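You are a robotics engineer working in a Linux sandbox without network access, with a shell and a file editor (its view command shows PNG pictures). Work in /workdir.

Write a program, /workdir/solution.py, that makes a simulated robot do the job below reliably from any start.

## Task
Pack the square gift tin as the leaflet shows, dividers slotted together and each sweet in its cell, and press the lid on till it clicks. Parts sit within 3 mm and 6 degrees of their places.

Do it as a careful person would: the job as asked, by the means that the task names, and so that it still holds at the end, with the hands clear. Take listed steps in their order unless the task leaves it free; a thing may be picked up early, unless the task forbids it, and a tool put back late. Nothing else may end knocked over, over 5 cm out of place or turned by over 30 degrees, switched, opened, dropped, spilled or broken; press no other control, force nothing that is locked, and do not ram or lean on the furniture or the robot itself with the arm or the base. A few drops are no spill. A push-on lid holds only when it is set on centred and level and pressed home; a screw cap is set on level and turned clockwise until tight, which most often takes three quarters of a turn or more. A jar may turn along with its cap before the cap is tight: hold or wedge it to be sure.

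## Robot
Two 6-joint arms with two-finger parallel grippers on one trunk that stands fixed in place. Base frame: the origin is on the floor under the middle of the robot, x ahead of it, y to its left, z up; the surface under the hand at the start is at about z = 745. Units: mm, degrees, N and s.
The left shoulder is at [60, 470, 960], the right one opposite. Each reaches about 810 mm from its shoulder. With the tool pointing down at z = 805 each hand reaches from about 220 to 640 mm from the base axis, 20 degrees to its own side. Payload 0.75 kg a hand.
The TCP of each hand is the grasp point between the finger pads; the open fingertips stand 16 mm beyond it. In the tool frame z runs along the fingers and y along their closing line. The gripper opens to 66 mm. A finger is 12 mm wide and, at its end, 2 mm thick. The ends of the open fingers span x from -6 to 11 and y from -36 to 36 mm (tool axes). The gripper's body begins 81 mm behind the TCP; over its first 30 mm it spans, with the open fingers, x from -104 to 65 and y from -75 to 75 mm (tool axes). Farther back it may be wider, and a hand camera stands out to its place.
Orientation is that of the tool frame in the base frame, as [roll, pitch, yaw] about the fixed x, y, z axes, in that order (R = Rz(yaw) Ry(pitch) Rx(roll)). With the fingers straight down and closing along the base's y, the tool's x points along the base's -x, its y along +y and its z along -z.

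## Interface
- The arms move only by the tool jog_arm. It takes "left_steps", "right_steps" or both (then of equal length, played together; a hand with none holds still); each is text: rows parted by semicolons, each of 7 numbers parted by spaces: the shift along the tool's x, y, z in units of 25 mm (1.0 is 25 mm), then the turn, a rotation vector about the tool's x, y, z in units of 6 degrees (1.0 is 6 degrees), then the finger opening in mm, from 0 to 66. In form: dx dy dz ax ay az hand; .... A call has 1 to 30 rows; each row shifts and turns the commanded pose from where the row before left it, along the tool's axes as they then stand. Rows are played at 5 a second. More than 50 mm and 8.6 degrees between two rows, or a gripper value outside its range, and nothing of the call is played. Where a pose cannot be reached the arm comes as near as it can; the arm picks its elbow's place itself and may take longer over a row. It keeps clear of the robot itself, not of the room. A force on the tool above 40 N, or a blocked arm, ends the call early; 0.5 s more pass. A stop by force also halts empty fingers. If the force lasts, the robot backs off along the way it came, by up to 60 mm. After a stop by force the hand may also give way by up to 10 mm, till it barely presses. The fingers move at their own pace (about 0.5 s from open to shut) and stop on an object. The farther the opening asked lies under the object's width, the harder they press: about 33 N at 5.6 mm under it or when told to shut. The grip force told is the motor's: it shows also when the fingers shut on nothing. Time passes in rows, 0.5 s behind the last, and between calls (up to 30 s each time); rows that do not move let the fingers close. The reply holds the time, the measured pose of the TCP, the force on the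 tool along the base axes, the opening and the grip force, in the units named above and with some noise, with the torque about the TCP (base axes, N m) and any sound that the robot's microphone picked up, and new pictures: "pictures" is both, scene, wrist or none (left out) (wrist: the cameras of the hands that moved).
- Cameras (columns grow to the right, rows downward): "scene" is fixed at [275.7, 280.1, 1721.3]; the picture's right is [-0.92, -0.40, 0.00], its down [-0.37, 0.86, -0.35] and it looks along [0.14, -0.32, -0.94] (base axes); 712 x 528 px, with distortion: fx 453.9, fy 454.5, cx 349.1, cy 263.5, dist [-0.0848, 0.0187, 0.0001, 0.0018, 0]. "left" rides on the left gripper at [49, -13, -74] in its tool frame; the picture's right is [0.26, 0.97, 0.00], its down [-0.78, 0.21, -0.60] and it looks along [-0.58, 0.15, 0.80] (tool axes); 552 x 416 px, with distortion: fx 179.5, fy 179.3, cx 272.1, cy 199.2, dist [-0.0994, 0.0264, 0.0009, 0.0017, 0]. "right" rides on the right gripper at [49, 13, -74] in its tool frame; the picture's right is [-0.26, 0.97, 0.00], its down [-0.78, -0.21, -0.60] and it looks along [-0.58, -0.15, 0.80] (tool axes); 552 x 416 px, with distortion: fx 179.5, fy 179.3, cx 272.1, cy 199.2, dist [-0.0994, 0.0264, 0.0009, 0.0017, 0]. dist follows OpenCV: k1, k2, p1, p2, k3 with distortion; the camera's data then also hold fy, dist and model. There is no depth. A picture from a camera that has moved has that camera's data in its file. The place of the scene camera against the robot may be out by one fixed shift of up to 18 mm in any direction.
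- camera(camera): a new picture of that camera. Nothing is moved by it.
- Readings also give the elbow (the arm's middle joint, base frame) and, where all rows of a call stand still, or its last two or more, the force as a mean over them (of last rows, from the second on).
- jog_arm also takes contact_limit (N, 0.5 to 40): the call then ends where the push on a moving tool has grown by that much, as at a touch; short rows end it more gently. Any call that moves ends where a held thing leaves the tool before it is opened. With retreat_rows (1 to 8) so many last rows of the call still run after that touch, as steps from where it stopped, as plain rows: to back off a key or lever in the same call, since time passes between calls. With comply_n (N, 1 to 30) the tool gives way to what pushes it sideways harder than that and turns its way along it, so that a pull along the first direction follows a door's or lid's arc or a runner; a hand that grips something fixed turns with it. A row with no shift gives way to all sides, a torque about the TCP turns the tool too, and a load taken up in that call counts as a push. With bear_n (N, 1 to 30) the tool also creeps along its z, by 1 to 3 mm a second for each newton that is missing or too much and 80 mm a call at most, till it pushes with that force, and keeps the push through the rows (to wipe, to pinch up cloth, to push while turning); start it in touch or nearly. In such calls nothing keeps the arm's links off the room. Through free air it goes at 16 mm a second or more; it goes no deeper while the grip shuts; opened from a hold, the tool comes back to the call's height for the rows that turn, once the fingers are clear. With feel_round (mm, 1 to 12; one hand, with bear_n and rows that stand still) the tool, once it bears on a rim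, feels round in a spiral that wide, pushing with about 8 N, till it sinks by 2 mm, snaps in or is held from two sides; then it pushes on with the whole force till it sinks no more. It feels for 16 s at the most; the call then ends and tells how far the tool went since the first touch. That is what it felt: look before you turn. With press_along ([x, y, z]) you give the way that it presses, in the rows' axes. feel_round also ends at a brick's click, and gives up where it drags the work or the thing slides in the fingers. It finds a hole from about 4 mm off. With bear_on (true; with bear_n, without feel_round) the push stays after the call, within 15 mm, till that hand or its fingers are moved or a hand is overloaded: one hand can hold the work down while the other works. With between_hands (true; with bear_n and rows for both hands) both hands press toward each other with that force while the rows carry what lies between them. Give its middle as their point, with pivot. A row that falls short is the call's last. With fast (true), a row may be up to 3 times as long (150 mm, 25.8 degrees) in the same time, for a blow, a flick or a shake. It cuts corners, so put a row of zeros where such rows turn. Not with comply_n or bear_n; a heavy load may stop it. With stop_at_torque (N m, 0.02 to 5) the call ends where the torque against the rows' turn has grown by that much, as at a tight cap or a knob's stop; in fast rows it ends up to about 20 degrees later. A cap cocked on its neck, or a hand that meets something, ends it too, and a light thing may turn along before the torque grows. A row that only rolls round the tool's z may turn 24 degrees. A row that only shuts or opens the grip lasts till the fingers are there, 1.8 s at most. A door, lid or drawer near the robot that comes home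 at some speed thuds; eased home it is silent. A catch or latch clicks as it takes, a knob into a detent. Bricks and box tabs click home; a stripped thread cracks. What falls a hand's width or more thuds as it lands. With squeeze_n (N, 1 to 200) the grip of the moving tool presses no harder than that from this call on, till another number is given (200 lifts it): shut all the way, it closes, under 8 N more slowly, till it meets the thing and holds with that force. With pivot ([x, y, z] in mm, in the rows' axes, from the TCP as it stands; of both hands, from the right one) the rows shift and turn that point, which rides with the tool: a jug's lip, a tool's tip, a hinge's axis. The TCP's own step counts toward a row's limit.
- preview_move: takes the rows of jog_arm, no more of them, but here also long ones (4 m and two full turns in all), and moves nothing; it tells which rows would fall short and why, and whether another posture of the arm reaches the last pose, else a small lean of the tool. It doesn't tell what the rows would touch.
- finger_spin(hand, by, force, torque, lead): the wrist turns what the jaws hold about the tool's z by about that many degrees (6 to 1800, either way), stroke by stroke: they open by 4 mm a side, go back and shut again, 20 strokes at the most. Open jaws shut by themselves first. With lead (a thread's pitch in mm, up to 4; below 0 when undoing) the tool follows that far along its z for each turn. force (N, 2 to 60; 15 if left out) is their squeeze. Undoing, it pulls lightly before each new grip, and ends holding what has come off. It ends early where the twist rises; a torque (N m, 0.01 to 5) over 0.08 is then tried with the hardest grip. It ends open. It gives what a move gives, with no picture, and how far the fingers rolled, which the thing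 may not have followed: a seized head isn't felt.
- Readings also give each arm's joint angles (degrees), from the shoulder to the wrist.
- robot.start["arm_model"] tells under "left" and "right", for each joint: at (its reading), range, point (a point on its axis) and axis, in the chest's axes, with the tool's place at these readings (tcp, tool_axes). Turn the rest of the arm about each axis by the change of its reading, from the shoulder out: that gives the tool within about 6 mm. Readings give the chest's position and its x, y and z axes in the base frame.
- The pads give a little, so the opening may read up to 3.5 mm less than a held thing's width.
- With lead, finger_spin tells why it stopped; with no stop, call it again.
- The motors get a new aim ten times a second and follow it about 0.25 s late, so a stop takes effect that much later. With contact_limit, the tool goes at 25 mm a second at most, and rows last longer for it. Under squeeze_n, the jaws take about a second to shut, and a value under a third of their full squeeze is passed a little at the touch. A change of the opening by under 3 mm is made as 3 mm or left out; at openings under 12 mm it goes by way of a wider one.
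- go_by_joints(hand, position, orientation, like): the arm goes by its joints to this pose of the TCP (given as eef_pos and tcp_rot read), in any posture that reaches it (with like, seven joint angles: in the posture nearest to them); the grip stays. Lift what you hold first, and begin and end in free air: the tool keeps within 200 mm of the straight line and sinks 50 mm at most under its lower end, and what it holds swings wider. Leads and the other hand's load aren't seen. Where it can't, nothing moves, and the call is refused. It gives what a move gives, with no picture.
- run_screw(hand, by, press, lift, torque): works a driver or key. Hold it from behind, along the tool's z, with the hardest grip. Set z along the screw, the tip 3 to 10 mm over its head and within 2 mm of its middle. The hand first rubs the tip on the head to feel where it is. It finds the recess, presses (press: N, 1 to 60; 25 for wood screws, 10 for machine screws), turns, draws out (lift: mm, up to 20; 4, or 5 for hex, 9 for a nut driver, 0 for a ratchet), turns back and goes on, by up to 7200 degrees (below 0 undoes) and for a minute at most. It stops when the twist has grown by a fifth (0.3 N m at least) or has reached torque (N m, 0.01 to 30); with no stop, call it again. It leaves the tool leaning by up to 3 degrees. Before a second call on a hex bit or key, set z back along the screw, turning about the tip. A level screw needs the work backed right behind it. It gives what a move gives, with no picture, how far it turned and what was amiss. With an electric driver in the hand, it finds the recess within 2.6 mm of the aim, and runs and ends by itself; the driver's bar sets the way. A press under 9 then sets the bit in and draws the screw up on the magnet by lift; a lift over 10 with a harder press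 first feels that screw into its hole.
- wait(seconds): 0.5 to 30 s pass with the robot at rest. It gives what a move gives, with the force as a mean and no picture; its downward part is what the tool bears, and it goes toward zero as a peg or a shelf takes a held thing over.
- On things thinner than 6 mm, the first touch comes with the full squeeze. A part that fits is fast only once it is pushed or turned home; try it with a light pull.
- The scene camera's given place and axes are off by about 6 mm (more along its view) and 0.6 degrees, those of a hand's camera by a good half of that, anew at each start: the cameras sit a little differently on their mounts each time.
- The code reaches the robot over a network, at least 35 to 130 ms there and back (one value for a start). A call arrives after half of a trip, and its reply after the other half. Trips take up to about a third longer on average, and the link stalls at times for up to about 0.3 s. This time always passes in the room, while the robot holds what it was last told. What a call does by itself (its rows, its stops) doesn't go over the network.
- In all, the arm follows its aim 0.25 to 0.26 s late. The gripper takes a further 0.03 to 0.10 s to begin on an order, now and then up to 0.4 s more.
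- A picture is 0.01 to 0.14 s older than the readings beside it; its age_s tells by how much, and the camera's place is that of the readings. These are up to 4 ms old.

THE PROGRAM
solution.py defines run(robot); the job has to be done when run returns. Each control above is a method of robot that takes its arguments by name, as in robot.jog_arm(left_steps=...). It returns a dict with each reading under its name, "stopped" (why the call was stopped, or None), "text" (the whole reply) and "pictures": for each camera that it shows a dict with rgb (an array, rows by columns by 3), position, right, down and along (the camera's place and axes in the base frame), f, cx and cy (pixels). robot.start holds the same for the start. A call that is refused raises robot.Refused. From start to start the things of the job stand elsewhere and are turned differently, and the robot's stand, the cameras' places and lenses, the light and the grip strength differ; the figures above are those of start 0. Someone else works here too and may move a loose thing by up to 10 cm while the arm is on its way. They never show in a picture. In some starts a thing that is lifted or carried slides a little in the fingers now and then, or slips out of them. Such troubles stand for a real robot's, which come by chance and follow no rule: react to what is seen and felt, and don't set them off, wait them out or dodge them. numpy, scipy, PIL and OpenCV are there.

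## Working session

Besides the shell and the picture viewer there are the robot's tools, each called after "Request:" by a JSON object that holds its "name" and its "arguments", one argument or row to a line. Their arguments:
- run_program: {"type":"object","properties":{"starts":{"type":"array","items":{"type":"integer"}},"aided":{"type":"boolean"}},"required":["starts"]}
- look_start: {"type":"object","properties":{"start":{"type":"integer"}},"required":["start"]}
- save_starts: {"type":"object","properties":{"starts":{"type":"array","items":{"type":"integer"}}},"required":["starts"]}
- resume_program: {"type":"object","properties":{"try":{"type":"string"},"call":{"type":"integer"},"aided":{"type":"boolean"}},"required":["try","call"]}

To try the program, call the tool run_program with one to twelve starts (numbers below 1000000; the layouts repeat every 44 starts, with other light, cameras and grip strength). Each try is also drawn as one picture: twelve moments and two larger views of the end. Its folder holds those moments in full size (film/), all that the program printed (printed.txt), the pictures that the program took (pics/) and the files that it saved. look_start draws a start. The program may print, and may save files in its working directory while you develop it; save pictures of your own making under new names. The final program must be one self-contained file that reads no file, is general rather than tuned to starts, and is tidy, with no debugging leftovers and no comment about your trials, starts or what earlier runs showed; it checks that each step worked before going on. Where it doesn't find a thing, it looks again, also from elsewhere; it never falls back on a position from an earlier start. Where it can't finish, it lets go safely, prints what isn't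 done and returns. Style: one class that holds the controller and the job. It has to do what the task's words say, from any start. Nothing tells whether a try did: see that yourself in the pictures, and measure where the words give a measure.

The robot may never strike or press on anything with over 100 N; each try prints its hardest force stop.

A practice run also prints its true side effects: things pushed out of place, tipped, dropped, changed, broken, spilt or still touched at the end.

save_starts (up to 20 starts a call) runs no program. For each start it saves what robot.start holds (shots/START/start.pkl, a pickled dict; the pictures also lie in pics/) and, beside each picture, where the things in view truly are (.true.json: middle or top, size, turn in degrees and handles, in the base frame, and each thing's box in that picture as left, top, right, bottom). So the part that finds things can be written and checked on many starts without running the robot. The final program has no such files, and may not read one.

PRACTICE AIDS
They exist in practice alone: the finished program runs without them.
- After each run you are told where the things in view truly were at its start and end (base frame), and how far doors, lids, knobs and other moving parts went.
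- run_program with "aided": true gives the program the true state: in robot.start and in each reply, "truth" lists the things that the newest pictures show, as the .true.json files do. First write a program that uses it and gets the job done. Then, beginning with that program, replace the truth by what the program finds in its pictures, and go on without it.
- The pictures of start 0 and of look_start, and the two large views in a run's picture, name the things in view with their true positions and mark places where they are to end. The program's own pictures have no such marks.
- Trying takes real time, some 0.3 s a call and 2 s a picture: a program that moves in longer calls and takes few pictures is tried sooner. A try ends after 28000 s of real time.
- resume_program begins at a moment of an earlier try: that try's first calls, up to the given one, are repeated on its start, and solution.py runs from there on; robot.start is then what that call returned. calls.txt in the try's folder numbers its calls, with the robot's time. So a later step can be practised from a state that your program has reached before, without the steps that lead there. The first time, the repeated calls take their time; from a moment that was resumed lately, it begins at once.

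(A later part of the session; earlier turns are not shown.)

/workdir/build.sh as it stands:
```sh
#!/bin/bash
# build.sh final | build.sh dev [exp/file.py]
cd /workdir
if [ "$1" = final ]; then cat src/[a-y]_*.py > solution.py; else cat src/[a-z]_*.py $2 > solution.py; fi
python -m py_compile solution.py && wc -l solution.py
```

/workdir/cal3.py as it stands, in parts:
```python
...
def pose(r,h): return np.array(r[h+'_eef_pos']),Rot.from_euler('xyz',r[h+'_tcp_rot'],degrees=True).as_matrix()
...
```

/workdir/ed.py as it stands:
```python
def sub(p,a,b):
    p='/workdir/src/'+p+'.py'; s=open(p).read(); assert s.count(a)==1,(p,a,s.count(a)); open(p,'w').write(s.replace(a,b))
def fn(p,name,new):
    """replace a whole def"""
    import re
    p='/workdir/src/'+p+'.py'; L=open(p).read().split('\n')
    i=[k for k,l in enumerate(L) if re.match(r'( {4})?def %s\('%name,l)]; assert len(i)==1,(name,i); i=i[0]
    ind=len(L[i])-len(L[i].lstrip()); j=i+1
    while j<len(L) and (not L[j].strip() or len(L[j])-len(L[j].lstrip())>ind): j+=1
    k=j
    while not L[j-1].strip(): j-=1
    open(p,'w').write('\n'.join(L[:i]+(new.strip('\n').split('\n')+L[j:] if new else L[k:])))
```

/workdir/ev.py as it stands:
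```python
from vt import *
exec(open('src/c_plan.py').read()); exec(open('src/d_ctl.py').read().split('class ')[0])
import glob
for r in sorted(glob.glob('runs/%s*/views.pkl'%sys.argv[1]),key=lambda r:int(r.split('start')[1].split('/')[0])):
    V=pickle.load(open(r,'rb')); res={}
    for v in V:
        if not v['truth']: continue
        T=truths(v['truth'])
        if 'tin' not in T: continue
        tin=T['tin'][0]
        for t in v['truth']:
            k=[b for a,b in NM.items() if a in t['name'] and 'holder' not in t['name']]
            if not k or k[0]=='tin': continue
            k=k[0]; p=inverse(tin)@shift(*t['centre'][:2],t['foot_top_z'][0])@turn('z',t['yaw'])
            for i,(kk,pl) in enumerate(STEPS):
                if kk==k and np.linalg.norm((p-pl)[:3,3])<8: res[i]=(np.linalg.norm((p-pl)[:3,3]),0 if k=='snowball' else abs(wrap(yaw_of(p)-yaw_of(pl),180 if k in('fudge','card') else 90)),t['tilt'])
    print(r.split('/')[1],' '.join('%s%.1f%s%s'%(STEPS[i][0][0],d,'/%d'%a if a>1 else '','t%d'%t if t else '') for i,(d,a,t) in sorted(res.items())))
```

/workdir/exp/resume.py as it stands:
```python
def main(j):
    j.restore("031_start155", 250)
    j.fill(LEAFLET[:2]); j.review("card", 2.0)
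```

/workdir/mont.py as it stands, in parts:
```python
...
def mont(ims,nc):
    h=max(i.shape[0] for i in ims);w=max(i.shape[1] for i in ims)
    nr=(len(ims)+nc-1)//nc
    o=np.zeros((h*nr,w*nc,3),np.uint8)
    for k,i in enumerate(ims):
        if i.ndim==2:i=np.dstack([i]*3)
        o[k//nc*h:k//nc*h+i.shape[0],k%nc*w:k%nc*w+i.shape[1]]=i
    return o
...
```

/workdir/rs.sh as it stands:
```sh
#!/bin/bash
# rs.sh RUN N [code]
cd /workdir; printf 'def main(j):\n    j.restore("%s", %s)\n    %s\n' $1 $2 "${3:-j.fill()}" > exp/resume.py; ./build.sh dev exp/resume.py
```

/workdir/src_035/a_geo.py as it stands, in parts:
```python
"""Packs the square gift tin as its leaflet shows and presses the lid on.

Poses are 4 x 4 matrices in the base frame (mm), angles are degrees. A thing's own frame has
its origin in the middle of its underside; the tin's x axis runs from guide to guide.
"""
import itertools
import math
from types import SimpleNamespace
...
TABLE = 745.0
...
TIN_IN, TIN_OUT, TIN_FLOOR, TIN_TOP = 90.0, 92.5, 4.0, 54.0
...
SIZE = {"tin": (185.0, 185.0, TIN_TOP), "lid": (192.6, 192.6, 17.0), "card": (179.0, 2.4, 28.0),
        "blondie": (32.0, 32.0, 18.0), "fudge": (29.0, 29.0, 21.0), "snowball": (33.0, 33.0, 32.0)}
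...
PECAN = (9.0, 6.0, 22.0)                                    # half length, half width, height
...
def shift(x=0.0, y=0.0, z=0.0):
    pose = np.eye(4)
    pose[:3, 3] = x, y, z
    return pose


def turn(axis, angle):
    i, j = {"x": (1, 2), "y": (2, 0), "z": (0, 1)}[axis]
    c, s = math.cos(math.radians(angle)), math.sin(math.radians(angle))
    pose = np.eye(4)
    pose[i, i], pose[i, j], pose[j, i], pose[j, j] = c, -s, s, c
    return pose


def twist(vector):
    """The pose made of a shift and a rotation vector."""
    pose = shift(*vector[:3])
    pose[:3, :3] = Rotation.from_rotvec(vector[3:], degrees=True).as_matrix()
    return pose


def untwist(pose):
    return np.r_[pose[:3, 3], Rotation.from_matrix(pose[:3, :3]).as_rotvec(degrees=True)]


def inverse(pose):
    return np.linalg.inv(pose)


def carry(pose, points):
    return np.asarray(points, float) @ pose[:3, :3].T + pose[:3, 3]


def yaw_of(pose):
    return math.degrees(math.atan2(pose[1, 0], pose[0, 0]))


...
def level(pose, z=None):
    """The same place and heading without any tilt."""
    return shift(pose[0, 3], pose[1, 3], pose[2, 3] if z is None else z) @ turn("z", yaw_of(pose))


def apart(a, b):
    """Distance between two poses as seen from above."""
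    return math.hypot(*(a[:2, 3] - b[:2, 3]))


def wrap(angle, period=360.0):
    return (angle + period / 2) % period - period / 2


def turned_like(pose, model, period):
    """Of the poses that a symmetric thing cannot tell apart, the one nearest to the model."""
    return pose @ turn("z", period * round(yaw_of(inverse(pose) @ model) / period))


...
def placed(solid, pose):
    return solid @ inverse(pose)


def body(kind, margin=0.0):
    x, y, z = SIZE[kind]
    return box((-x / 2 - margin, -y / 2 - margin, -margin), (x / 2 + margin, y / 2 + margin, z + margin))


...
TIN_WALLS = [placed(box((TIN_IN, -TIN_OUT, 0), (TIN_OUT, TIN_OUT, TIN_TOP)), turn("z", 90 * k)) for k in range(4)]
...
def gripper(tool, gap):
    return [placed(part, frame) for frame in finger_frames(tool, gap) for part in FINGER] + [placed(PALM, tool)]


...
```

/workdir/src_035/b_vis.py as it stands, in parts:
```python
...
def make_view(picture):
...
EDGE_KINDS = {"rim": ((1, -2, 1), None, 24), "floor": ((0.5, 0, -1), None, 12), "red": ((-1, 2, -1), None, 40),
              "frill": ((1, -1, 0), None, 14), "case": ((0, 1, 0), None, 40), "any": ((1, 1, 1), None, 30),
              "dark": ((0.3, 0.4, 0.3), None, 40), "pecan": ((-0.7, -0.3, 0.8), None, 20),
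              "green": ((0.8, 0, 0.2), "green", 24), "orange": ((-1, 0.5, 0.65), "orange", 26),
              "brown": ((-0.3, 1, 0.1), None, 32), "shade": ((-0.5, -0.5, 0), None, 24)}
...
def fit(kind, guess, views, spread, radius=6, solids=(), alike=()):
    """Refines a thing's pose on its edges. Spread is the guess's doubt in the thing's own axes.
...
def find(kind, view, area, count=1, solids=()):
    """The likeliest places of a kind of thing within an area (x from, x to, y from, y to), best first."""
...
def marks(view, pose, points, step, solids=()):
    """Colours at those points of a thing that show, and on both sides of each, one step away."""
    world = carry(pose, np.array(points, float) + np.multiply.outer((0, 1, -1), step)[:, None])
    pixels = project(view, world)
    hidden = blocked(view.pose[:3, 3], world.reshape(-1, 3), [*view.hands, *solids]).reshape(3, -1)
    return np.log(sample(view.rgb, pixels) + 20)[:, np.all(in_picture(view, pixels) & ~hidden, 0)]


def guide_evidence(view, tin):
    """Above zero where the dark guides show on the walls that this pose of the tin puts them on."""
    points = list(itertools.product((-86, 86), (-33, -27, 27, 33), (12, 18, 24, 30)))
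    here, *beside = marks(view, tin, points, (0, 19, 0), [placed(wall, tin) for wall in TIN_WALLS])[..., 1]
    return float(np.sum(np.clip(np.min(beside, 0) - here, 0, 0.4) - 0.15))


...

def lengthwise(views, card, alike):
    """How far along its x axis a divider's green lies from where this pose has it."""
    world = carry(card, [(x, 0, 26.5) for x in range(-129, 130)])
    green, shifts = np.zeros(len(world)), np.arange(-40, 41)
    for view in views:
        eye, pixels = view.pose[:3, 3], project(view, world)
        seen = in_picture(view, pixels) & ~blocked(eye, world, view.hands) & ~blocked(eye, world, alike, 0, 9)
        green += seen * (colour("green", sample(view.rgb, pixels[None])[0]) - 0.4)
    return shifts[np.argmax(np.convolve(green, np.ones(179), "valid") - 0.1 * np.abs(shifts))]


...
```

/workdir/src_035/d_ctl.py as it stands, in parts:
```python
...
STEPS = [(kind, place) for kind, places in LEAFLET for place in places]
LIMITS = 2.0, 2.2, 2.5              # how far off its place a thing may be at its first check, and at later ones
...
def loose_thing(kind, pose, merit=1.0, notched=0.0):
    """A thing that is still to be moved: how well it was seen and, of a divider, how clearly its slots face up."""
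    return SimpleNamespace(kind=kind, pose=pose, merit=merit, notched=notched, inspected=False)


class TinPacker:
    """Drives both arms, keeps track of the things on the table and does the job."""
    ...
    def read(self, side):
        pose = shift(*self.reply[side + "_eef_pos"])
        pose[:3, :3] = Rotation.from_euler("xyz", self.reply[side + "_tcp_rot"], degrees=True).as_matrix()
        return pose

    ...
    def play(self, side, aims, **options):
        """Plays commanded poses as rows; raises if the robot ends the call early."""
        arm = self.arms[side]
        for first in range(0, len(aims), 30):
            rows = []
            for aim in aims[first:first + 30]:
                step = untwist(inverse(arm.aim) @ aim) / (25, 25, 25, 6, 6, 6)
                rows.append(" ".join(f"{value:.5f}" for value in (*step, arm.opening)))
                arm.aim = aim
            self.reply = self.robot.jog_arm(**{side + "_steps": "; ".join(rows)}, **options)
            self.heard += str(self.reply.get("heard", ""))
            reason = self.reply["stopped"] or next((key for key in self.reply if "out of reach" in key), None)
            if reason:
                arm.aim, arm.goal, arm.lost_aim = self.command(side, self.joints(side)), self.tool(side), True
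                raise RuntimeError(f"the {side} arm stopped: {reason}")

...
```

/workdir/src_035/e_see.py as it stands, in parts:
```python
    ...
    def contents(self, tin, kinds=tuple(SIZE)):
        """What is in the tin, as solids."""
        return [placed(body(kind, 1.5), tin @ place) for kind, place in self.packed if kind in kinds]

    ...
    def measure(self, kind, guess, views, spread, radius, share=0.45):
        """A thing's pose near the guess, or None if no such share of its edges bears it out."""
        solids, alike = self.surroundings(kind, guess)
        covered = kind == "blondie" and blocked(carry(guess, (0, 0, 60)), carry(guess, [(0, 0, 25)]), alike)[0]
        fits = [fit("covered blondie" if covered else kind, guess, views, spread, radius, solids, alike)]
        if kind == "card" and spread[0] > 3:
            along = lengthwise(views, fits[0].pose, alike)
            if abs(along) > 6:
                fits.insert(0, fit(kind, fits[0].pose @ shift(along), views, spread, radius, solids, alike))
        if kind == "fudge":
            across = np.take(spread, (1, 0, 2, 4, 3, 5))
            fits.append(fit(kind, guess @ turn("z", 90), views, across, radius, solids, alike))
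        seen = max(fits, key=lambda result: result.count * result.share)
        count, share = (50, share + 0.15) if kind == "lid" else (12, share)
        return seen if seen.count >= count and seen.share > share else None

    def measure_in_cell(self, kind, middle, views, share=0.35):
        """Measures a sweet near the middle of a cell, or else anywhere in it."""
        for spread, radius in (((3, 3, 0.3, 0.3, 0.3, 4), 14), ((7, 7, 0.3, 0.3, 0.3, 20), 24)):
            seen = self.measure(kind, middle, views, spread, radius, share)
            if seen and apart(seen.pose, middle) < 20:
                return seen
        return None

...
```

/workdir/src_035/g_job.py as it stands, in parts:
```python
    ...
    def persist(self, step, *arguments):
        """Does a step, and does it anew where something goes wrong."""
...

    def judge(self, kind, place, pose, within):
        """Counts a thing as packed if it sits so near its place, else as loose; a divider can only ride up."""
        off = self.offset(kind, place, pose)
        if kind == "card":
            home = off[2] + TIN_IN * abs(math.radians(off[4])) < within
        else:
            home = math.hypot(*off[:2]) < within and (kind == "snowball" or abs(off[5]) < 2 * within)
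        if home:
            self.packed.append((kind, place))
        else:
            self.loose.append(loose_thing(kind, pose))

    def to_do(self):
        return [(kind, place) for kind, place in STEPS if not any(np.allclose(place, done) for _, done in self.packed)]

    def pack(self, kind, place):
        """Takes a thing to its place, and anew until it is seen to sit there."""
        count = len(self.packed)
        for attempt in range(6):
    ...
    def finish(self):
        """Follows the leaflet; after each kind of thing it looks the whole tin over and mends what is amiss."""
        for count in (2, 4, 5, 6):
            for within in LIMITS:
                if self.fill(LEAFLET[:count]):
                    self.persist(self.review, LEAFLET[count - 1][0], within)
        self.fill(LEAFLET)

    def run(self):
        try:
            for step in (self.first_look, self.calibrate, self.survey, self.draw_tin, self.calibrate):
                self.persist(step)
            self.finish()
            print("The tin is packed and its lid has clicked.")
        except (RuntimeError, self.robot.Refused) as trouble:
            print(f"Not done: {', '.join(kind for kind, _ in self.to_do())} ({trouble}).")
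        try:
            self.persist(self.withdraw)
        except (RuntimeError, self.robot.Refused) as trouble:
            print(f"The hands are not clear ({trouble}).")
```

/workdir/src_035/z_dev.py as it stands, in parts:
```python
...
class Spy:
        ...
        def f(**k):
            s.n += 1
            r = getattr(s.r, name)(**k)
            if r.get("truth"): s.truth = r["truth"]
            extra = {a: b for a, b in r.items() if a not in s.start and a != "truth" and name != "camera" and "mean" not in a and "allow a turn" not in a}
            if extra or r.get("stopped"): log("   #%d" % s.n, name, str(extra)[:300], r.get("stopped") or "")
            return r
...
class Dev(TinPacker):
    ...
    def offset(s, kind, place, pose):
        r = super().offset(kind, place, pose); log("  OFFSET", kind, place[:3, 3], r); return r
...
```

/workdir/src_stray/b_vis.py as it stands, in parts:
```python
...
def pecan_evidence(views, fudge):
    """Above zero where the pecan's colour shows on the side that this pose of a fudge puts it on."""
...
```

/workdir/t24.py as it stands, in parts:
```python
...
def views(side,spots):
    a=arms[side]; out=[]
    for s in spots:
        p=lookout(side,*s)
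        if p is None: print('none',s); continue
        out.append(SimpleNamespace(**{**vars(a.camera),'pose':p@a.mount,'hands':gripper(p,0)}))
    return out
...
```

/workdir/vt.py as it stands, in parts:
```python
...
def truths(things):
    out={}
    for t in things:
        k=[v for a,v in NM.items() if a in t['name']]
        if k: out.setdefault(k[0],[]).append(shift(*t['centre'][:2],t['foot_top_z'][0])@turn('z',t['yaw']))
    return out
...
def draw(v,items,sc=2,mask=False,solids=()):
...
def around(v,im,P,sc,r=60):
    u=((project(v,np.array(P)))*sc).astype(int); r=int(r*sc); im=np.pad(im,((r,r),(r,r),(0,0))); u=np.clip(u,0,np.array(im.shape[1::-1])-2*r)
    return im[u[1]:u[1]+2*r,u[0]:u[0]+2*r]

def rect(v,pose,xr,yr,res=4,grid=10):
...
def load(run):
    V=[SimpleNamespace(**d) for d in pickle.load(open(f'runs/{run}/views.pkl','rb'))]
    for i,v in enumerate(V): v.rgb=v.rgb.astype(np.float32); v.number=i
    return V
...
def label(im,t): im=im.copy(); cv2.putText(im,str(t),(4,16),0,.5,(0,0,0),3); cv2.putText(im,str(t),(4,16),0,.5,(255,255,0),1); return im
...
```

View /workdir/v/a.png

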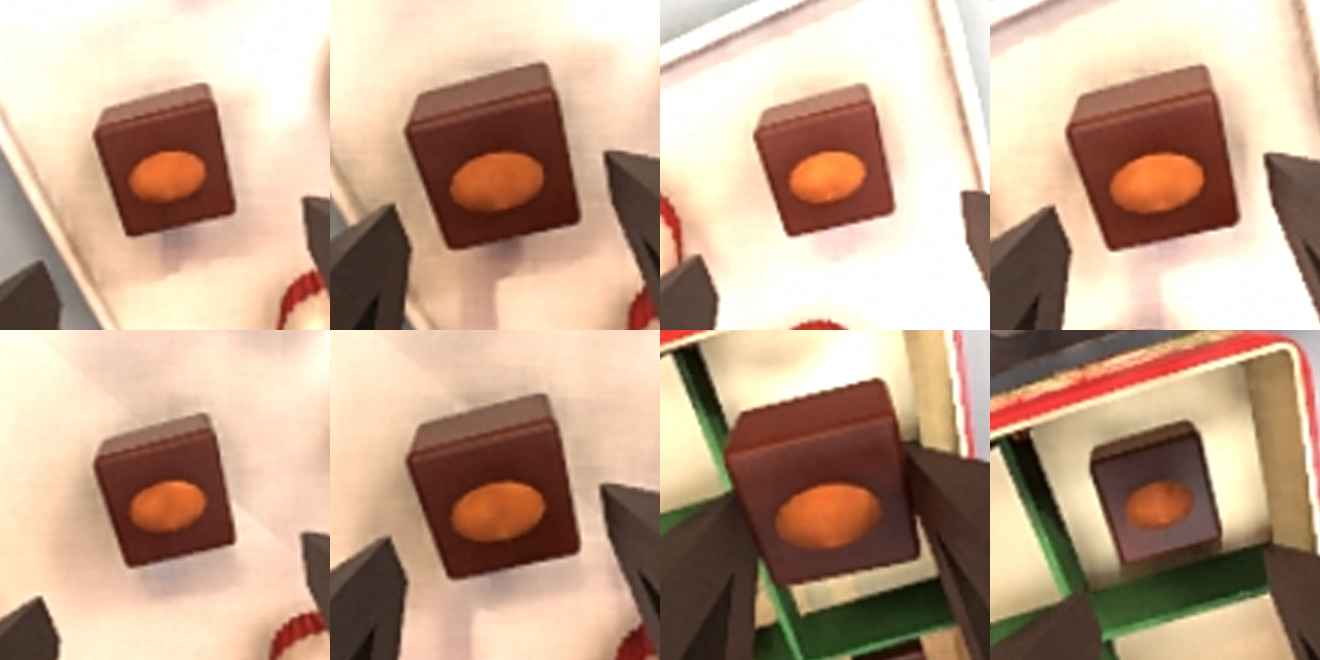

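```bash
cd /workdir && cat > /tmp/e5.py <<'EOF'
from ed import *
sub('b_vis','''def lengthwise(views, card, alike):''','''def pecan_evidence(view, fudge, solids):
    """Above zero where the oval pecan lies along the x axis of this pose of the fudge."""
    points = list(itertools.product((-1, 0, 1), (-1, 0, 1), PECAN[2:]))
    along, across = (marks(view, fudge, points, step, solids)[1:] @ EDGE_KINDS["pecan"][0]
                     for step in np.eye(3)[:2] * np.mean(PECAN[:2]))
    return across.mean() - along.mean() if along.size and across.size else 0.0


def lengthwise(views, card, alike):''')
sub('e_see','''        if kind == "fudge":
            across = np.take(spread, (1, 0, 2, 4, 3, 5))
            fits.append(fit(kind, guess @ turn("z", 90), views, across, radius, solids, alike))
''','''        if kind == "fudge" and sum(pecan_evidence(view, fits[0].pose, solids) for view in views) < 0:
            across = np.take(spread, (1, 0, 2, 4, 3, 5))
            fits = [fit(kind, guess @ turn("z", 90), views, across, radius, solids, alike)]
''')
EOF
PYTHONPATH=.:$PYTHONPATH python /tmp/e5.py; cat > /tmp/pe.py <<'EOF'
from vt import *
import glob
np.set_printoptions(precision=2,suppress=True,linewidth=190)
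O={}
for r in sorted(glob.glob('runs/03[015]*/views.pkl')):
    for v in load(r.split('/')[1]):
        F=[f for f in v.fits if f[0]=='fudge']; T=truths(v.truth or [])
        if not F or 'fudge' not in T: continue
        tins=[v.pose@f[1] for f in v.fits if f[0]=='tin']
        walls=[placed(w,tins[-1]) for w in TIN_WALLS]+[placed(body('card',1.5),tins[-1]@turn('z',a)@shift(0,30,4)) for a in(0,90,180,270)] if tins else []
        for _,p,g in F:
            p=v.pose@p; t=min(T['fudge'],key=lambda t:apart(t,p)); d=abs(wrap(yaw_of(p)-yaw_of(t),180))
            if apart(t,p)>12 or abs(wrap(d,90))>8: continue
            O.setdefault(v.tag.split('/')[-2]+'/'+v.tag.split('/')[-1],[]).append(pecan_evidence(v,p,walls)*(1 if d<45 else -1))
for k,a in O.items(): a=np.array(a); print(k,len(a),'zero',(a==0).sum(),'neg',(a<0).sum(),np.percentile(a[a!=0],[0,1,10,50,90]))
EOF
PYTHONPATH=.:$PYTHONPATH python /tmp/pe.py
```

```text
take_stock/look_around 441 zero 15 neg 12 [-0.03 -0.02  0.05  0.17  0.28]
hover/confirm 741 zero 0 neg 1 [-0.32  0.26  0.3   0.38  0.45]
pick/confirm 362 zero 0 neg 7 [-0.43 -0.09  0.28  0.4   0.49]
follow/look_at_tin 728 zero 0 neg 0 [0.04 0.2  0.32 0.4  0.55]
pack/look_at_tin 370 zero 0 neg 2 [-0.04  0.06  0.33  0.39  0.44]
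look_into_tin/look_around 4624 zero 1916 neg 0 [0.09 0.12 0.19 0.3  0.4 ]
```

```bash
cd /workdir && cat > /tmp/pe.py <<'EOF'
from vt import *
import glob
np.set_printoptions(precision=2,suppress=True,linewidth=190)
ims=[]
for r in sorted(glob.glob('runs/03[015]*/views.pkl')):
    for v in load(r.split('/')[1]):
        F=[f for f in v.fits if f[0]=='fudge']; T=truths(v.truth or [])
        if not F or 'fudge' not in T or 'look_around' in v.tag: continue
        tins=[v.pose@f[1] for f in v.fits if f[0]=='tin']
        walls=[placed(w,tins[-1]) for w in TIN_WALLS]+[placed(body('card',1.5),tins[-1]@turn('z',a)@shift(0,30,4)) for a in(0,90,180,270)] if tins else []
        for _,p,g in F:
            p=v.pose@p; t=min(T['fudge'],key=lambda t:apart(t,p)); d=abs(wrap(yaw_of(p)-yaw_of(t),180))
            if apart(t,p)>12 or abs(wrap(d,90))>8: continue
            e=pecan_evidence(v,p,walls)*(1 if d<45 else -1)
            if e<0.05:
                print(r[5:-10],v.number,v.tag,'%.2f %.0f'%(e,d),untwist(inverse(v.pose@g)@p))
                ims.append(around(v,draw(v,[('fudge',p)],2.5),(p@shift(z=15))[:3,3],2.5,55))
cv2.imwrite('v/a.png',mont(ims,5))
EOF
PYTHONPATH=.:$PYTHONPATH python /tmp/pe.py
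```

```text
030_start137 127 pick/pick/confirm -0.15 90 [ 3.59  0.09  0.19  0.01 -0.01  0.02]
030_start138 131 pack/pack/look_at_tin -0.02 89 [ 3.52 -1.28 -0.06  0.02 -0.04  0.71]
030_start138 134 pick/pick/confirm -0.02 90 [ 3.12 -0.19 -0.11 -0.04 -0.   -0.2 ]
030_start142 146 pick/pick/confirm -0.06 90 [ 2.97 -0.08 -0.41 -0.05  0.   -0.56]
030_start143 144 pick/pick/confirm -0.01 90 [ 2.66  0.14 -0.07 -0.02  0.   -0.02]
031_start144 135 follow/follow/look_at_tin 0.04 90 [-2.78 -0.32  6.04 -0.02  0.06 -0.45]
031_start144 137 fetch/hover/confirm -0.32 89 [ 5.43 -0.29 -0.15 -0.    0.01 -0.72]
031_start144 139 pick/pick/confirm 0.02 90 [ 2.44 -0.07  0.08 -0.    0.01  0.33]
031_start145 167 pack/pack/look_at_tin 0.01 89 [ 2.1  -0.6  -0.1   0.09  0.03 -0.95]
031_start154 145 pack/pack/look_at_tin -0.04 90 [ 3.32 -0.05 -0.06  0.08 -0.04 -0.77]
031_start154 148 pick/pick/confirm -0.26 90 [ 4.11 -0.1  -0.13  0.01  0.    0.63]
035_start117 131 pick/pick/confirm -0.36 90 [ 6.06 -0.17 -0.21  0.    0.01 -0.68]
035_start161 132 pick/pick/confirm -0.43 90 [ 6.84  0.17 -0.2   0.    0.    0.27]
```

View /workdir/v/a.png

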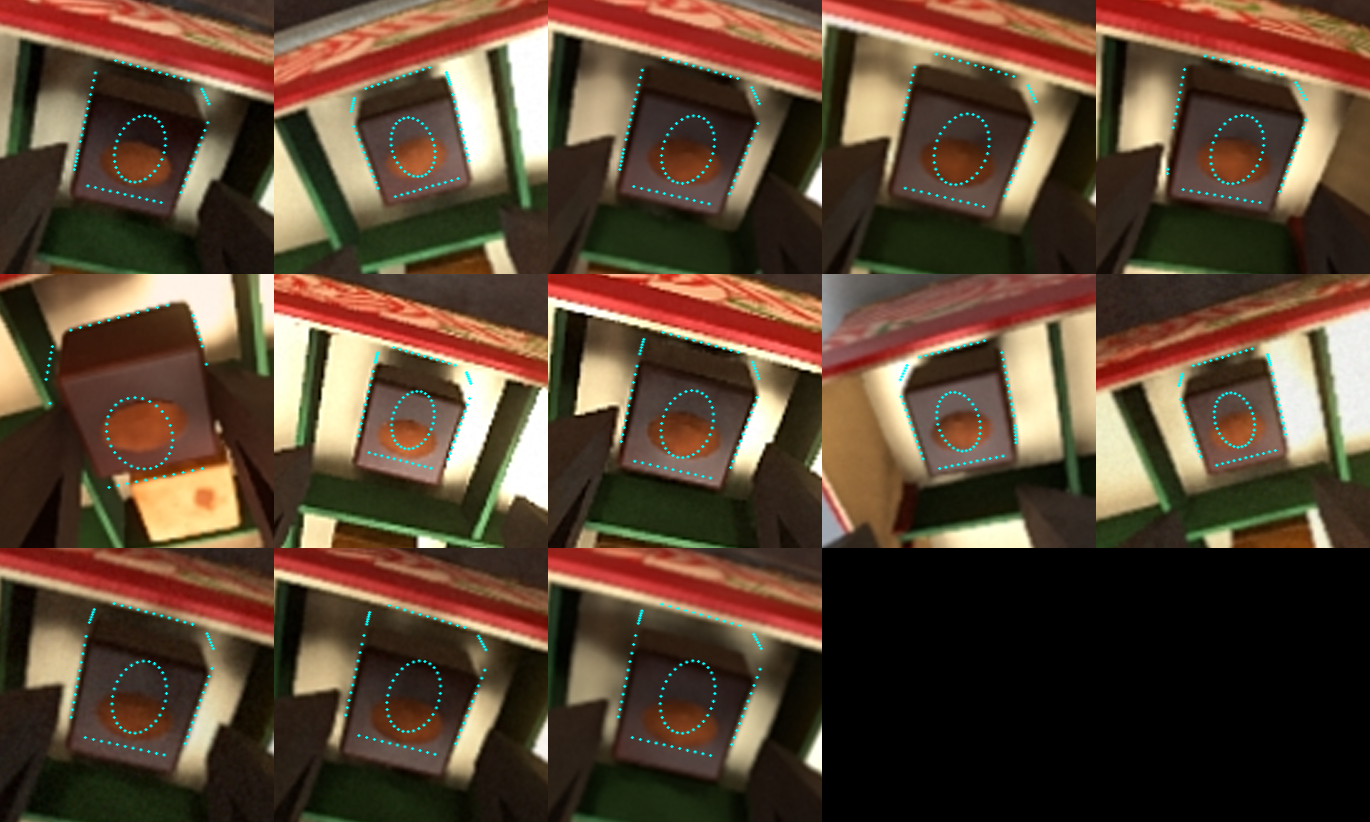

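```bash
cd /workdir && cat > /tmp/e6.py <<'EOF'
from ed import *
sub('e_see','''        if kind == "fudge" and sum(pecan_evidence(view, fits[0].pose, solids) for view in views) < 0:
            across = np.take(spread, (1, 0, 2, 4, 3, 5))
            fits = [fit(kind, guess @ turn("z", 90), views, across, radius, solids, alike)]
        seen = max(fits, key=lambda result: result.count * result.share)
''','''        if kind == "fudge":
            across = np.take(spread, (1, 0, 2, 4, 3, 5))
            fits.append(fit(kind, guess @ turn("z", 90), views, across, radius, solids, alike))
        seen = max(fits, key=lambda result: result.count * result.share)
        if kind == "fudge" and sum(pecan_evidence(view, seen.pose, solids) for view in views) < 0:
            seen.pose = seen.pose @ turn("z", 90)
''')
fn('g_job','judge','''
    def judge(self, kind, place, pose, within):
        """Counts a thing as packed if it sits so near its place, else as loose.

        A divider can only ride up. A pecan that lies crosswise passes only at the last of the limits.
        """
        off = self.offset(kind, place, pose)
        if kind == "card":
            home = off[2] + TIN_IN * abs(math.radians(off[4])) < within
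        else:
            home = math.hypot(*off[:2]) < within and (kind == "snowball" or abs(off[5]) < 2 * within)
        if kind == "fudge" and abs(wrap(yaw_of(pose) - yaw_of(self.tin), 180)) > 45:
            home = home and within >= LIMITS[-1]
        if home:
            self.packed.append((kind, place))
        else:
            self.loose.append(loose_thing(kind, pose))
''')
EOF
PYTHONPATH=.:$PYTHONPATH python /tmp/e6.py; ./rs.sh 035_start176 519 'j.review("fudge", 2.0); j.finish(); j.withdraw()'
```

```text
1787 solution.py
```

Request:
{"name": "resume_program", "arguments": {
  "try": "035_start176",
  "call": 519,
  "aided": true
}}

```text
start 176: the program ran to its end; ended at 1449 s after 264 calls; force stops 0; side effects: none; picture: runs/036_start176/film.png
truly, at the start (base frame, mm): square gift tin middle [523.0, 1.0, 772.0], turned -34.0 degrees; card divider middle [297.0, 256.0, 767.0], turned -70.0 degrees; card divider middle [334.0, 270.0, 767.0], turned -70.0 degrees; card divider middle [372.0, 284.0, 767.0], turned -70.0 degrees; card divider middle [410.0, 297.0, 767.0], turned -70.0 degrees; pecan fudge square middle [360.0, -211.0, 762.0], turned -101.0 degrees; pecan fudge square middle [417.0, -307.0, 762.0], turned -94.0 degrees; pecan fudge square middle [488.0, -220.0, 762.0], turned -87.0 degrees; pecan fudge square middle [478.0, -340.0, 762.0], turned -101.0 degrees; snowball cookie middle [355.0, -271.0, 765.0], turned -94.0 degrees; snowball cookie middle [422.0, -244.0, 765.0], turned -87.0 degrees; snowball cookie middle [483.0, -280.0, 765.0], turned -101.0 degrees; snowball cookie middle [544.0, -317.0, 765.0], turned -94.0 degrees; blondie square middle [351.0, -330.0, 758.0], turned -87.0 degrees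; blondie square middle [549.0, -253.0, 758.0], turned -101.0 degrees; square tin lid middle [565.0, 267.0, 767.0], turned -93.0 degrees
truly, at the end (base frame, mm): square gift tin middle [340.0, 8.0, 772.0], turned 1.0 degrees; square tin lid middle [340.0, 8.0, 808.0], turned -89.0 degrees; green gumdrop middle [362.0, 556.0, 770.0], turned -90.0 degrees; lollipop middle [482.0, 562.0, 781.0], turned -90.0 degrees; red gumdrop middle [422.0, 556.0, 770.0], turned -90.0 degrees; yellow gumdrop middle [392.0, 604.0, 770.0], turned -90.0 degrees; divider holder middle [350.0, 276.0, 753.0], turned -70.0 degrees; lollipop middle [547.0, 562.0, 781.0], turned -90.0 degrees; oblong serving dish middle [451.0, -278.0, 750.0], turned -94.0 degrees; candy board middle [462.0, 580.0, 754.0], turned -90.0 degrees; peppermint stick middle [514.0, 605.0, 768.0], turned -90.0 degrees; green tree cookie middle [402.0, 700.0, 788.0], turned -90.0 degrees; green tree cookie middle [452.0, 700.0, 788.0], turned -90.0 degrees; white tree cookie middle [502.0, 700.0, 796.0], turned -90.0 degrees; short slotted holder middle [477.0, 700.0, 753.0], turned -90.0 degrees; white tree cookie middle [552.0, 700.0, 796.0], turned -90.0 degrees
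calls 264 sim 1449 real 302
```

```bash
cd /workdir && grep -E "OFFSET fudge|TROUBLE|PICK|SNAP" runs/036_start176/log.txt | sed 's/  */ /g' | cut -c1-130; python ev.py 036
```

```text
 OFFSET fudge [-60. -60. 4.] [ 0.35 -0.6 -0.08 0.14 0.28 0.81]
 OFFSET fudge [ 60. -60. 4.] [-0.51 0.64 -0.34 0.04 0.12 -0.54]
 OFFSET fudge [-60. 60. 4.] [ 1.14 0.5 -0.1 0.16 0.47 -0.45]
 OFFSET fudge [60. 60. 4.] [ 0.2 0.94 -0.54 0.13 0.27 -0.98]
SNAP 539 ('fudge', array([ 60., -60., 4.])) t 1029
 PICK left fudge [274. 63.] [ 60. -60.] cost 8.1 lean 0 roll -6 6 yaw -90 turn 180 notch 0.00
 OFFSET fudge [ 60. -60. 4.] [ 0.54 -0.21 0. -0.03 -0.04 2.48]
 OFFSET fudge [-60. -60. 4.] [ 0.35 -0.5 -0.14 0.09 0.25 0.85]
 OFFSET fudge [-60. 60. 4.] [ 1.14 0.58 -0.02 0.12 0.43 -0.44]
 OFFSET fudge [60. 60. 4.] [ 0.16 1.05 -0.4 0.16 0.23 -1.1 ]
 OFFSET fudge [ 60. -60. 4.] [ 0.7 -0. -0.21 0. 0.12 2.13]
SNAP 583 ('snowball', array([ 0., -60., 4.])) t 1106
 PICK right snowball [ 533. -322.] [ 0. -60.] cost 3.9 lean 12 roll 0 0 yaw 15 turn -105 notch 0.00
SNAP 635 ('snowball', array([-60., 0., 4.])) t 1200
 PICK right snowball [ 472. -284.] [-60. 0.] cost 2.8 lean 4 roll 0 0 yaw 30 turn 150 notch 0.00
 PICK left snowball [391. 5.] [-60. 0.] cost 3.5 lean 4 roll -3 0 yaw 0 turn 150 notch 0.00
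SNAP 677 ('snowball', array([60., 0., 4.])) t 1272
 PICK right snowball [ 412. -245.] [60. 0.] cost 1.0 lean 0 roll 0 0 yaw 30 turn 150 notch 0.00
SNAP 699 ('snowball', array([ 0., 60., 4.])) t 1311
 PICK right snowball [ 345. -273.] [ 0. 60.] cost 0.8 lean 0 roll 0 0 yaw 30 turn -120 notch 0.00
 OFFSET fudge [-60. -60. 4.] [ 0.35 -0.49 -0.01 0.15 0.27 0.98]
 OFFSET fudge [-60. 60. 4.] [ 1.13 0.59 -0.14 0.23 0.45 -0.44]
 OFFSET fudge [60. 60. 4.] [ 0.16 1.08 -0.5 0.13 0.23 -1. ]
 OFFSET fudge [ 60. -60. 4.] [ 0.62 -0.09 -0.38 0.03 0.22 2.03]
SNAP 742 ('lid', array([ 0. , 0. , 40.5])) t 1373
 PICK left lid [559. 262.] [0. 0.] cost 1.6 lean 4 roll 0 0 yaw -93 turn -90 notch 0.00
036_start176 c1.1 c1.8 c0.5/2t176 c0.5/2t179 b0.0 b1.0 f0.9 f2.3 f1.0/2 f1.1/2 s2.2 s0.0 s1.0 s2.0 l1.8
```

```bash
cd /workdir; cat > /tmp/pv.py <<'EOF'
from vt import *
ims=[]
for run in('035_start176','035_start160','035_start157'):
  V=load(run)
  vs=[v for v in V if v.fits and v.fits[-1][0]=='blondie' and v.tag in('pick/pick/confirm','pack/pack/look_at_tin')][-4:]
  ims+=[around(v,draw(v,[],2.5),(v.pose@v.fits[-1][1]@shift(z=15))[:3,3],2.5,55) for v in vs]
cv2.imwrite('v/a.png',mont(ims,4))
EOF
PYTHONPATH=.:$PYTHONPATH python /tmp/pv.py
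```

```text
(no output)
```

View /workdir/v/a.png

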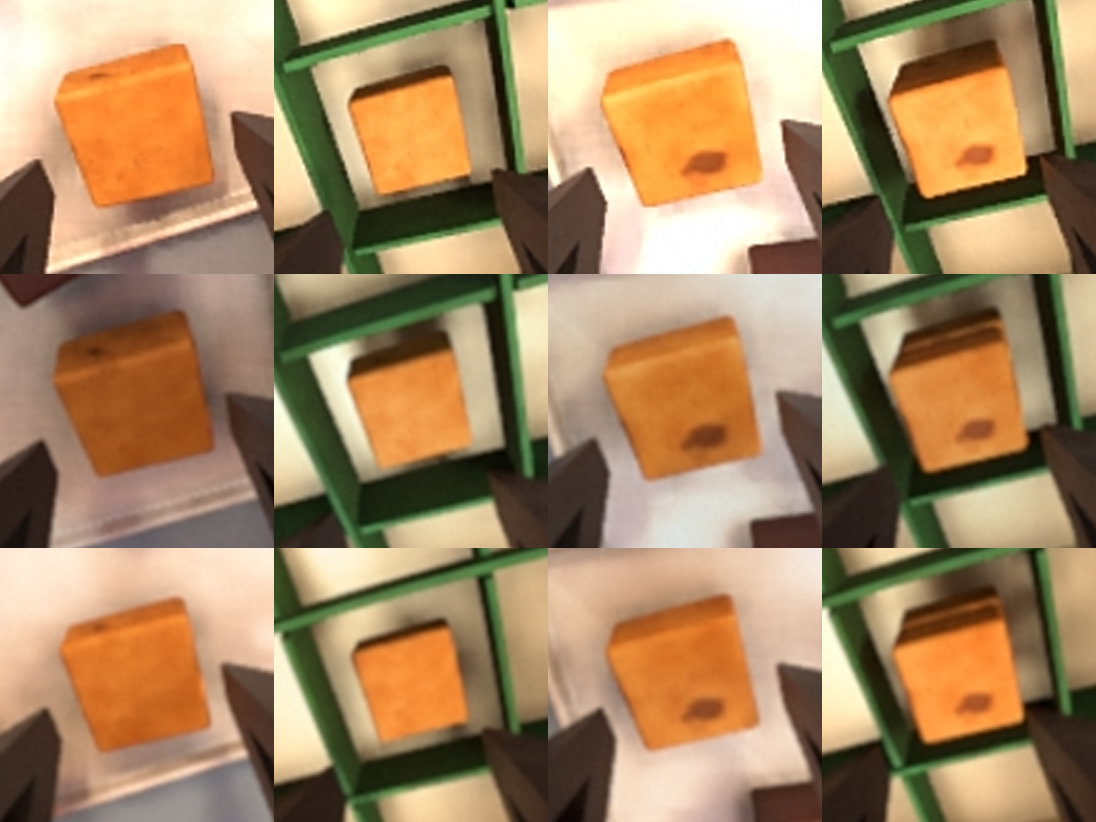

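```bash
cd /workdir && cat > /tmp/e7.py <<'EOF'
from ed import *
fn('g_job','run','''
    def run(self):
        try:
            for step in (self.first_look, self.calibrate, self.survey, self.draw_tin, self.calibrate):
                self.persist(step)
            self.finish()
            print("The tin is packed and its lid has clicked.")
        except Exception as trouble:
            print(f"Not done: {', '.join(kind for kind, _ in self.to_do())} ({trouble}).")
        try:
            self.persist(self.withdraw)
        except Exception as trouble:
            print(f"The hands are not clear ({trouble}).")
''')
sub('a_geo','''presses the lid on.

''','''presses the lid on.

The hand cameras first sight the tin from many sides, which calibrates both arms, and the tin is slid
to where both reach all its cells. Things are then found by their colours and measured by fitting their
edges in the pictures: before each grip, in the fingers, and once more in their place.

''')
sub('d_ctl','''raise RuntimeError(f"the {side} arm stopped: {reason}")''','''raise RuntimeError(f"the {side} arm's move ended early ({reason})")''')
EOF
PYTHONPATH=.:$PYTHONPATH python /tmp/e7.py; ./build.sh final; cat runs/035_start176/pics/011_left.json | head -c 900; echo; ls runs/035_start176/pics | tail -12 | tr '\n' ' '; cat dv.py | head -30; sed -n 40,70p vt.py
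```

```text
1710 solution.py
{"position": [413.3, 298.0, 1076.7], "right": [0.1625, 0.9865, 0.0195], "down": [0.8272, -0.147, 0.5424], "along": [0.538, -0.072, -0.8399], "f": 179.5, "cx": 272.1, "cy": 199.2, "fy": 179.3, "dist": [-0.0994, 0.0264, 0.0009, 0.0017, 0], "model": "radial", "age_s": 0.04}
727_left.json 727_left.png 730_left.json 730_left.png 737_right.json 737_right.png 741_left.json 741_left.png 743_left.json 743_left.png 746_left.json 746_left.png import sys,pickle,cv2,numpy as np
from mont import mont
np.set_printoptions(suppress=True,linewidth=200,precision=2)
def pics(run):
    L=pickle.load(open(run+'/log.pkl','rb')); out=[]; last=L[0][2]
    for i,(t,k,r,_) in enumerate(L):
        if 'left_eef_pos' in r: last=r
        for c,p in (r.get('pictures') or {}).items():
            if i: out.append(dict(i=i,tag=t,cam=c,pic=p,read=last,truth=r.get('truth')))
    return out
def crop(p,x0,y0,x1,y1,s=5,inter=cv2.INTER_NEAREST):
    return cv2.resize(p['pic']['rgb'][y0:y1,x0:x1,::-1],None,fx=s,fy=s,interpolation=inter)
def proj(p,X,C=None,R=None):
    if C is None: C=np.array(p['position'],float); R=np.array([p['right'],p['down'],p['along']],float).T
    c=(np.asarray(X,float)-C)@R; x=c[...,0]/c[...,2]; y=c[...,1]/c[...,2]; k1,k2,p1,p2,k3=p['dist']; r=x*x+y*y; g=1+r*(k1+r*k2)
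    return np.stack([p['f']*(x*g+2*p1*x*y+p2*(r+2*x*x))+p['cx'],p['fy']*(y*g+p1*(r+2*y*y)+2*p2*x*y)+p['cy']],-1)
    G=np.stack(np.meshgrid(xs,ys,[0]),-1)[:,:,0]
    im=cv2.remap(v.rgb,project(v,carry(pose,G)).astype(np.float32),None,cv2.INTER_CUBIC).clip(0,255).astype(np.uint8)[:,:,::-1].copy()
    if grid:
        for x in range(-300,300,grid):
            for y in range(-300,300,grid):
                cv2.circle(im,(int(round((x-xr[0])*res)),int(round((yr[1]-y)*res))),2 if x==0 or y==0 else 1,(255,255,0),-1)
    return im

def load(run):
    V=[SimpleNamespace(**d) for d in pickle.load(open(f'runs/{run}/views.pkl','rb'))]
    for i,v in enumerate(V): v.rgb=v.rgb.astype(np.float32); v.number=i
    return V
def bgr(v,sc=1): return cv2.resize(v.rgb[:,:,::-1].astype(np.uint8),None,fx=sc,fy=sc,interpolation=cv2.INTER_AREA if sc<1 else cv2.INTER_CUBIC)
def label(im,t): im=im.copy(); cv2.putText(im,str(t),(4,16),0,.5,(0,0,0),3); cv2.putText(im,str(t),(4,16),0,.5,(255,255,0),1); return im
S8=[1, 6, 11, 15, 18, 19, 20, 26, 2, 13, 27, 30]
def shown(v,sc=1,mask=False,guess=False,kinds=None):
    it=[(k,v.pose@g,(255,0,255)) for k,p,g in v.fits if guess and (not kinds or k in kinds)]+[(k,v.pose@p) for k,p,g in v.fits if not kinds or k in kinds]
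    return label(draw(v,it,sc,mask),'%d #%d %s'%(v.number,v.call,v.tag))
```

```bash
cd /workdir && cat > chk.py <<'EOF'
# python chk.py RUNPREFIX : measures the packed tin from the last review's saved pictures (no truth needed)
from vt import *
exec(''.join(open('src/%s.py'%n).read() for n in ('a_geo','b_vis','c_plan','d_ctl','e_see','f_hand','g_job')))
import glob,os
ims=[]
for run in sorted(glob.glob('runs/%s*'%sys.argv[1]),key=lambda r:int(r.split('start')[1])):
    P=sorted(glob.glob(run+'/pics/*_[lr]*t.png'),key=lambda p:int(os.path.basename(p).split('_')[0]))
    i=''.join(os.path.basename(p).split('_')[1][0] for p in P).rfind('rrrrllll'); views=[]; tins=[]
    j=TinPacker.__new__(TinPacker); j.loose=[]; j.arms={}; j.packed=STEPS[:-1]; j.tin=None
    for p in P[i:i+8]:
        v=make_view({**json.load(open(p[:-3]+'json')),'rgb':cv2.imread(p)[:,:,::-1]}); s=1 if 'left' in p else -1
        M=shift(49,-13*s,-74); M[:3,:3]=Rotation.from_matrix(np.array([[.26*s,.97,0],[-.78,.21*s,-.6],[-.58,.15*s,.8]]).T).as_matrix()
        v.hands=gripper(v.pose@inverse(M),44)
        G=[g for _,g in find('tin',v,(280,520,-160,200),2)]+tins[-1:]
        f=max((fit('tin',g,[v],(10,10,8,3,3,4),20,j.contents(g)) for g in G),key=lambda f:f.count*f.share)
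        f=fit('tin',f.pose,[v],(5,5,5,2,2,2),6,j.contents(f.pose))
        if f.share>.6: tins.append(turned_like(f.pose,tins[0],90) if tins else f.pose); views.append(v)
    j.tin=level(tins[0],TABLE)
    for v,t in zip(views,tins): v.pose=j.tin@inverse(t)@v.pose
    ev=sum(guide_evidence(v,j.tin)-guide_evidence(v,j.tin@turn('z',90)) for v in views)
    if ev<0: j.tin=j.tin@turn('z',90)
    out=[]; wd=wa=0
    for k,pl in STEPS[:-1]:
        j.packed=[e for e in STEPS[:-1] if e[1] is not pl]
        s=j.measure(k,j.tin@pl,views,(.3,1,5,2,2,.5),14,.3) if k=='card' else j.measure_in_cell(k,j.tin@pl,views)
        if not s: out.append(k[0]+'???'); wd=99; continue
        o=j.offset(k,pl,s.pose); mid=carry(twist(o),(0,0,SIZE[k][2]/2))-(0,0,SIZE[k][2]/2); mid[2]=max(mid[2],0)
        a=0 if k=='snowball' else abs(wrap(yaw_of(s.pose)-yaw_of(j.tin),180)) if k=='fudge' else np.linalg.norm(o[3:])
        out.append('%s%.1f/%.0f'%(k[0],np.linalg.norm(mid),a)); wd=max(wd,np.linalg.norm(mid)); wa=max(wa,a)
    print(run.split('start')[1],'views',len(views),'guides %.0f'%abs(ev),'WORST %.1f mm %.1f deg'%(wd,wa),'|',' '.join(out) if len(sys.argv)>2 else '',flush=True)
    v=min(views,key=lambda v:apart(v.pose,j.tin))
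    ims.append(label(rect(v,j.tin@shift(z=26),(-125,125),(-125,125),1.4,0),run.split('start')[1]))
cv2.imwrite('v/a.png',mont(ims,4))
EOF
time python chk.py 035 v
```

```text
117 views 8 guides 28 WORST 1.8 mm 0.8 deg | c0.5/0 c0.5/1 c0.6/1 c0.9/1 b0.9/0 b1.8/0 f1.2/0 f0.6/0 f0.4/0 f0.5/0 s1.0/0 s0.5/0 s0.7/0 s1.0/0
118 views 8 guides 21 WORST 1.7 mm 3.6 deg | c0.2/0 c0.4/1 c0.6/1 c0.4/4 b0.3/0 b1.7/2 f0.9/1 f1.1/0 f1.2/0 f0.6/0 s0.3/0 s1.0/0 s0.5/0 s0.6/0
119 views 8 guides 25 WORST 1.5 mm 2.9 deg | c0.5/0 c0.7/0 c0.2/2 c0.2/0 b1.1/0 b1.5/0 f0.9/3 f1.1/1 f0.9/1 f0.9/0 s1.0/0 s0.8/0 s1.2/0 s0.5/0
156 views 8 guides 18 WORST 1.8 mm 1.9 deg | c0.3/1 c0.3/1 c0.8/1 c0.6/1 b1.2/0 b1.6/1 f1.8/1 f1.1/2 f0.4/0 f0.4/0 s0.2/0 s1.4/0 s0.7/0 s0.5/0
157 views 8 guides 26 WORST 1.1 mm 1.6 deg | c0.3/1 c0.6/1 c0.8/1 c1.1/1 b1.0/0 b1.1/1 f0.7/0 f0.4/2 f0.2/1 f1.1/0 s0.2/0 s1.0/0 s0.4/0 s0.2/0
158 views 8 guides 25 WORST 1.3 mm 1.9 deg | c0.5/1 c0.1/1 c0.2/2 c0.4/1 b0.9/0 b1.2/0 f0.7/1 f0.5/1 f0.6/0 f1.3/1 s0.1/0 s0.3/0 s0.6/0 s0.9/0
159 views 8 guides 15 WORST 1.6 mm 1.7 deg | c0.4/1 c0.5/1 c0.4/2 c0.4/1 b0.9/0 b1.6/0 f0.7/0 f0.8/0 f0.5/1 f1.1/1 s1.0/0 s0.5/0 s0.6/0 s0.4/0
160 views 8 guides 13 WORST 1.8 mm 2.5 deg | c0.4/1 c0.2/1 c0.3/3 c0.2/1 b1.5/0 b1.4/0 f0.2/0 f1.8/1 f1.0/0 f1.4/0 s1.5/0 s1.0/0 s0.5/0 s1.0/0
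161 views 8 guides 26 WORST 1.6 mm 2.7 deg | c0.3/1 c0.5/1 c0.4/3 c0.6/1 b1.0/0 b1.6/0 f1.1/0 f0.1/0 f1.1/0 f0.8/0 s1.5/0 s0.3/0 s1.0/0 s0.9/0
162 views 8 guides 22 WORST 1.7 mm 3.1 deg | c0.7/1 c0.3/1 c0.1/3 c0.8/3 b0.5/1 b1.1/0 f1.7/1 f1.1/0 f0.4/1 f0.4/1 s0.6/0 s0.7/0 s1.1/0 s0.6/0
163 views 8 guides 24 WORST 1.7 mm 1.8 deg | c0.1/1 c0.4/1 c0.2/2 c0.1/1 b1.4/0 b1.7/0 f0.4/1 f0.8/1 f0.8/0 f1.0/2 s0.4/0 s0.5/0 s0.5/0 s0.9/0
176 views 8 guides 16 WORST 1.5 mm 89.4 deg | c0.8/1 c0.5/1 c0.7/3 c0.6/5 b0.6/0 b1.2/0 f0.8/1 f0.8/89 f1.5/1 f0.8/1 s0.2/0 s1.5/0 s1.2/0 s0.2/0
real	2m27.734s
user	3m28.250s
sys	0m1.252s
```

```bash
cd /workdir && ./build.sh final && grep -c -E "pickle|open\(|truth" solution.py; md5sum solution.py; cp -r src src_037; cp solution.py final_037.py
```

```text
1710 solution.py
0
fc06f66ed717358655333b8f3d15c699  solution.py
```

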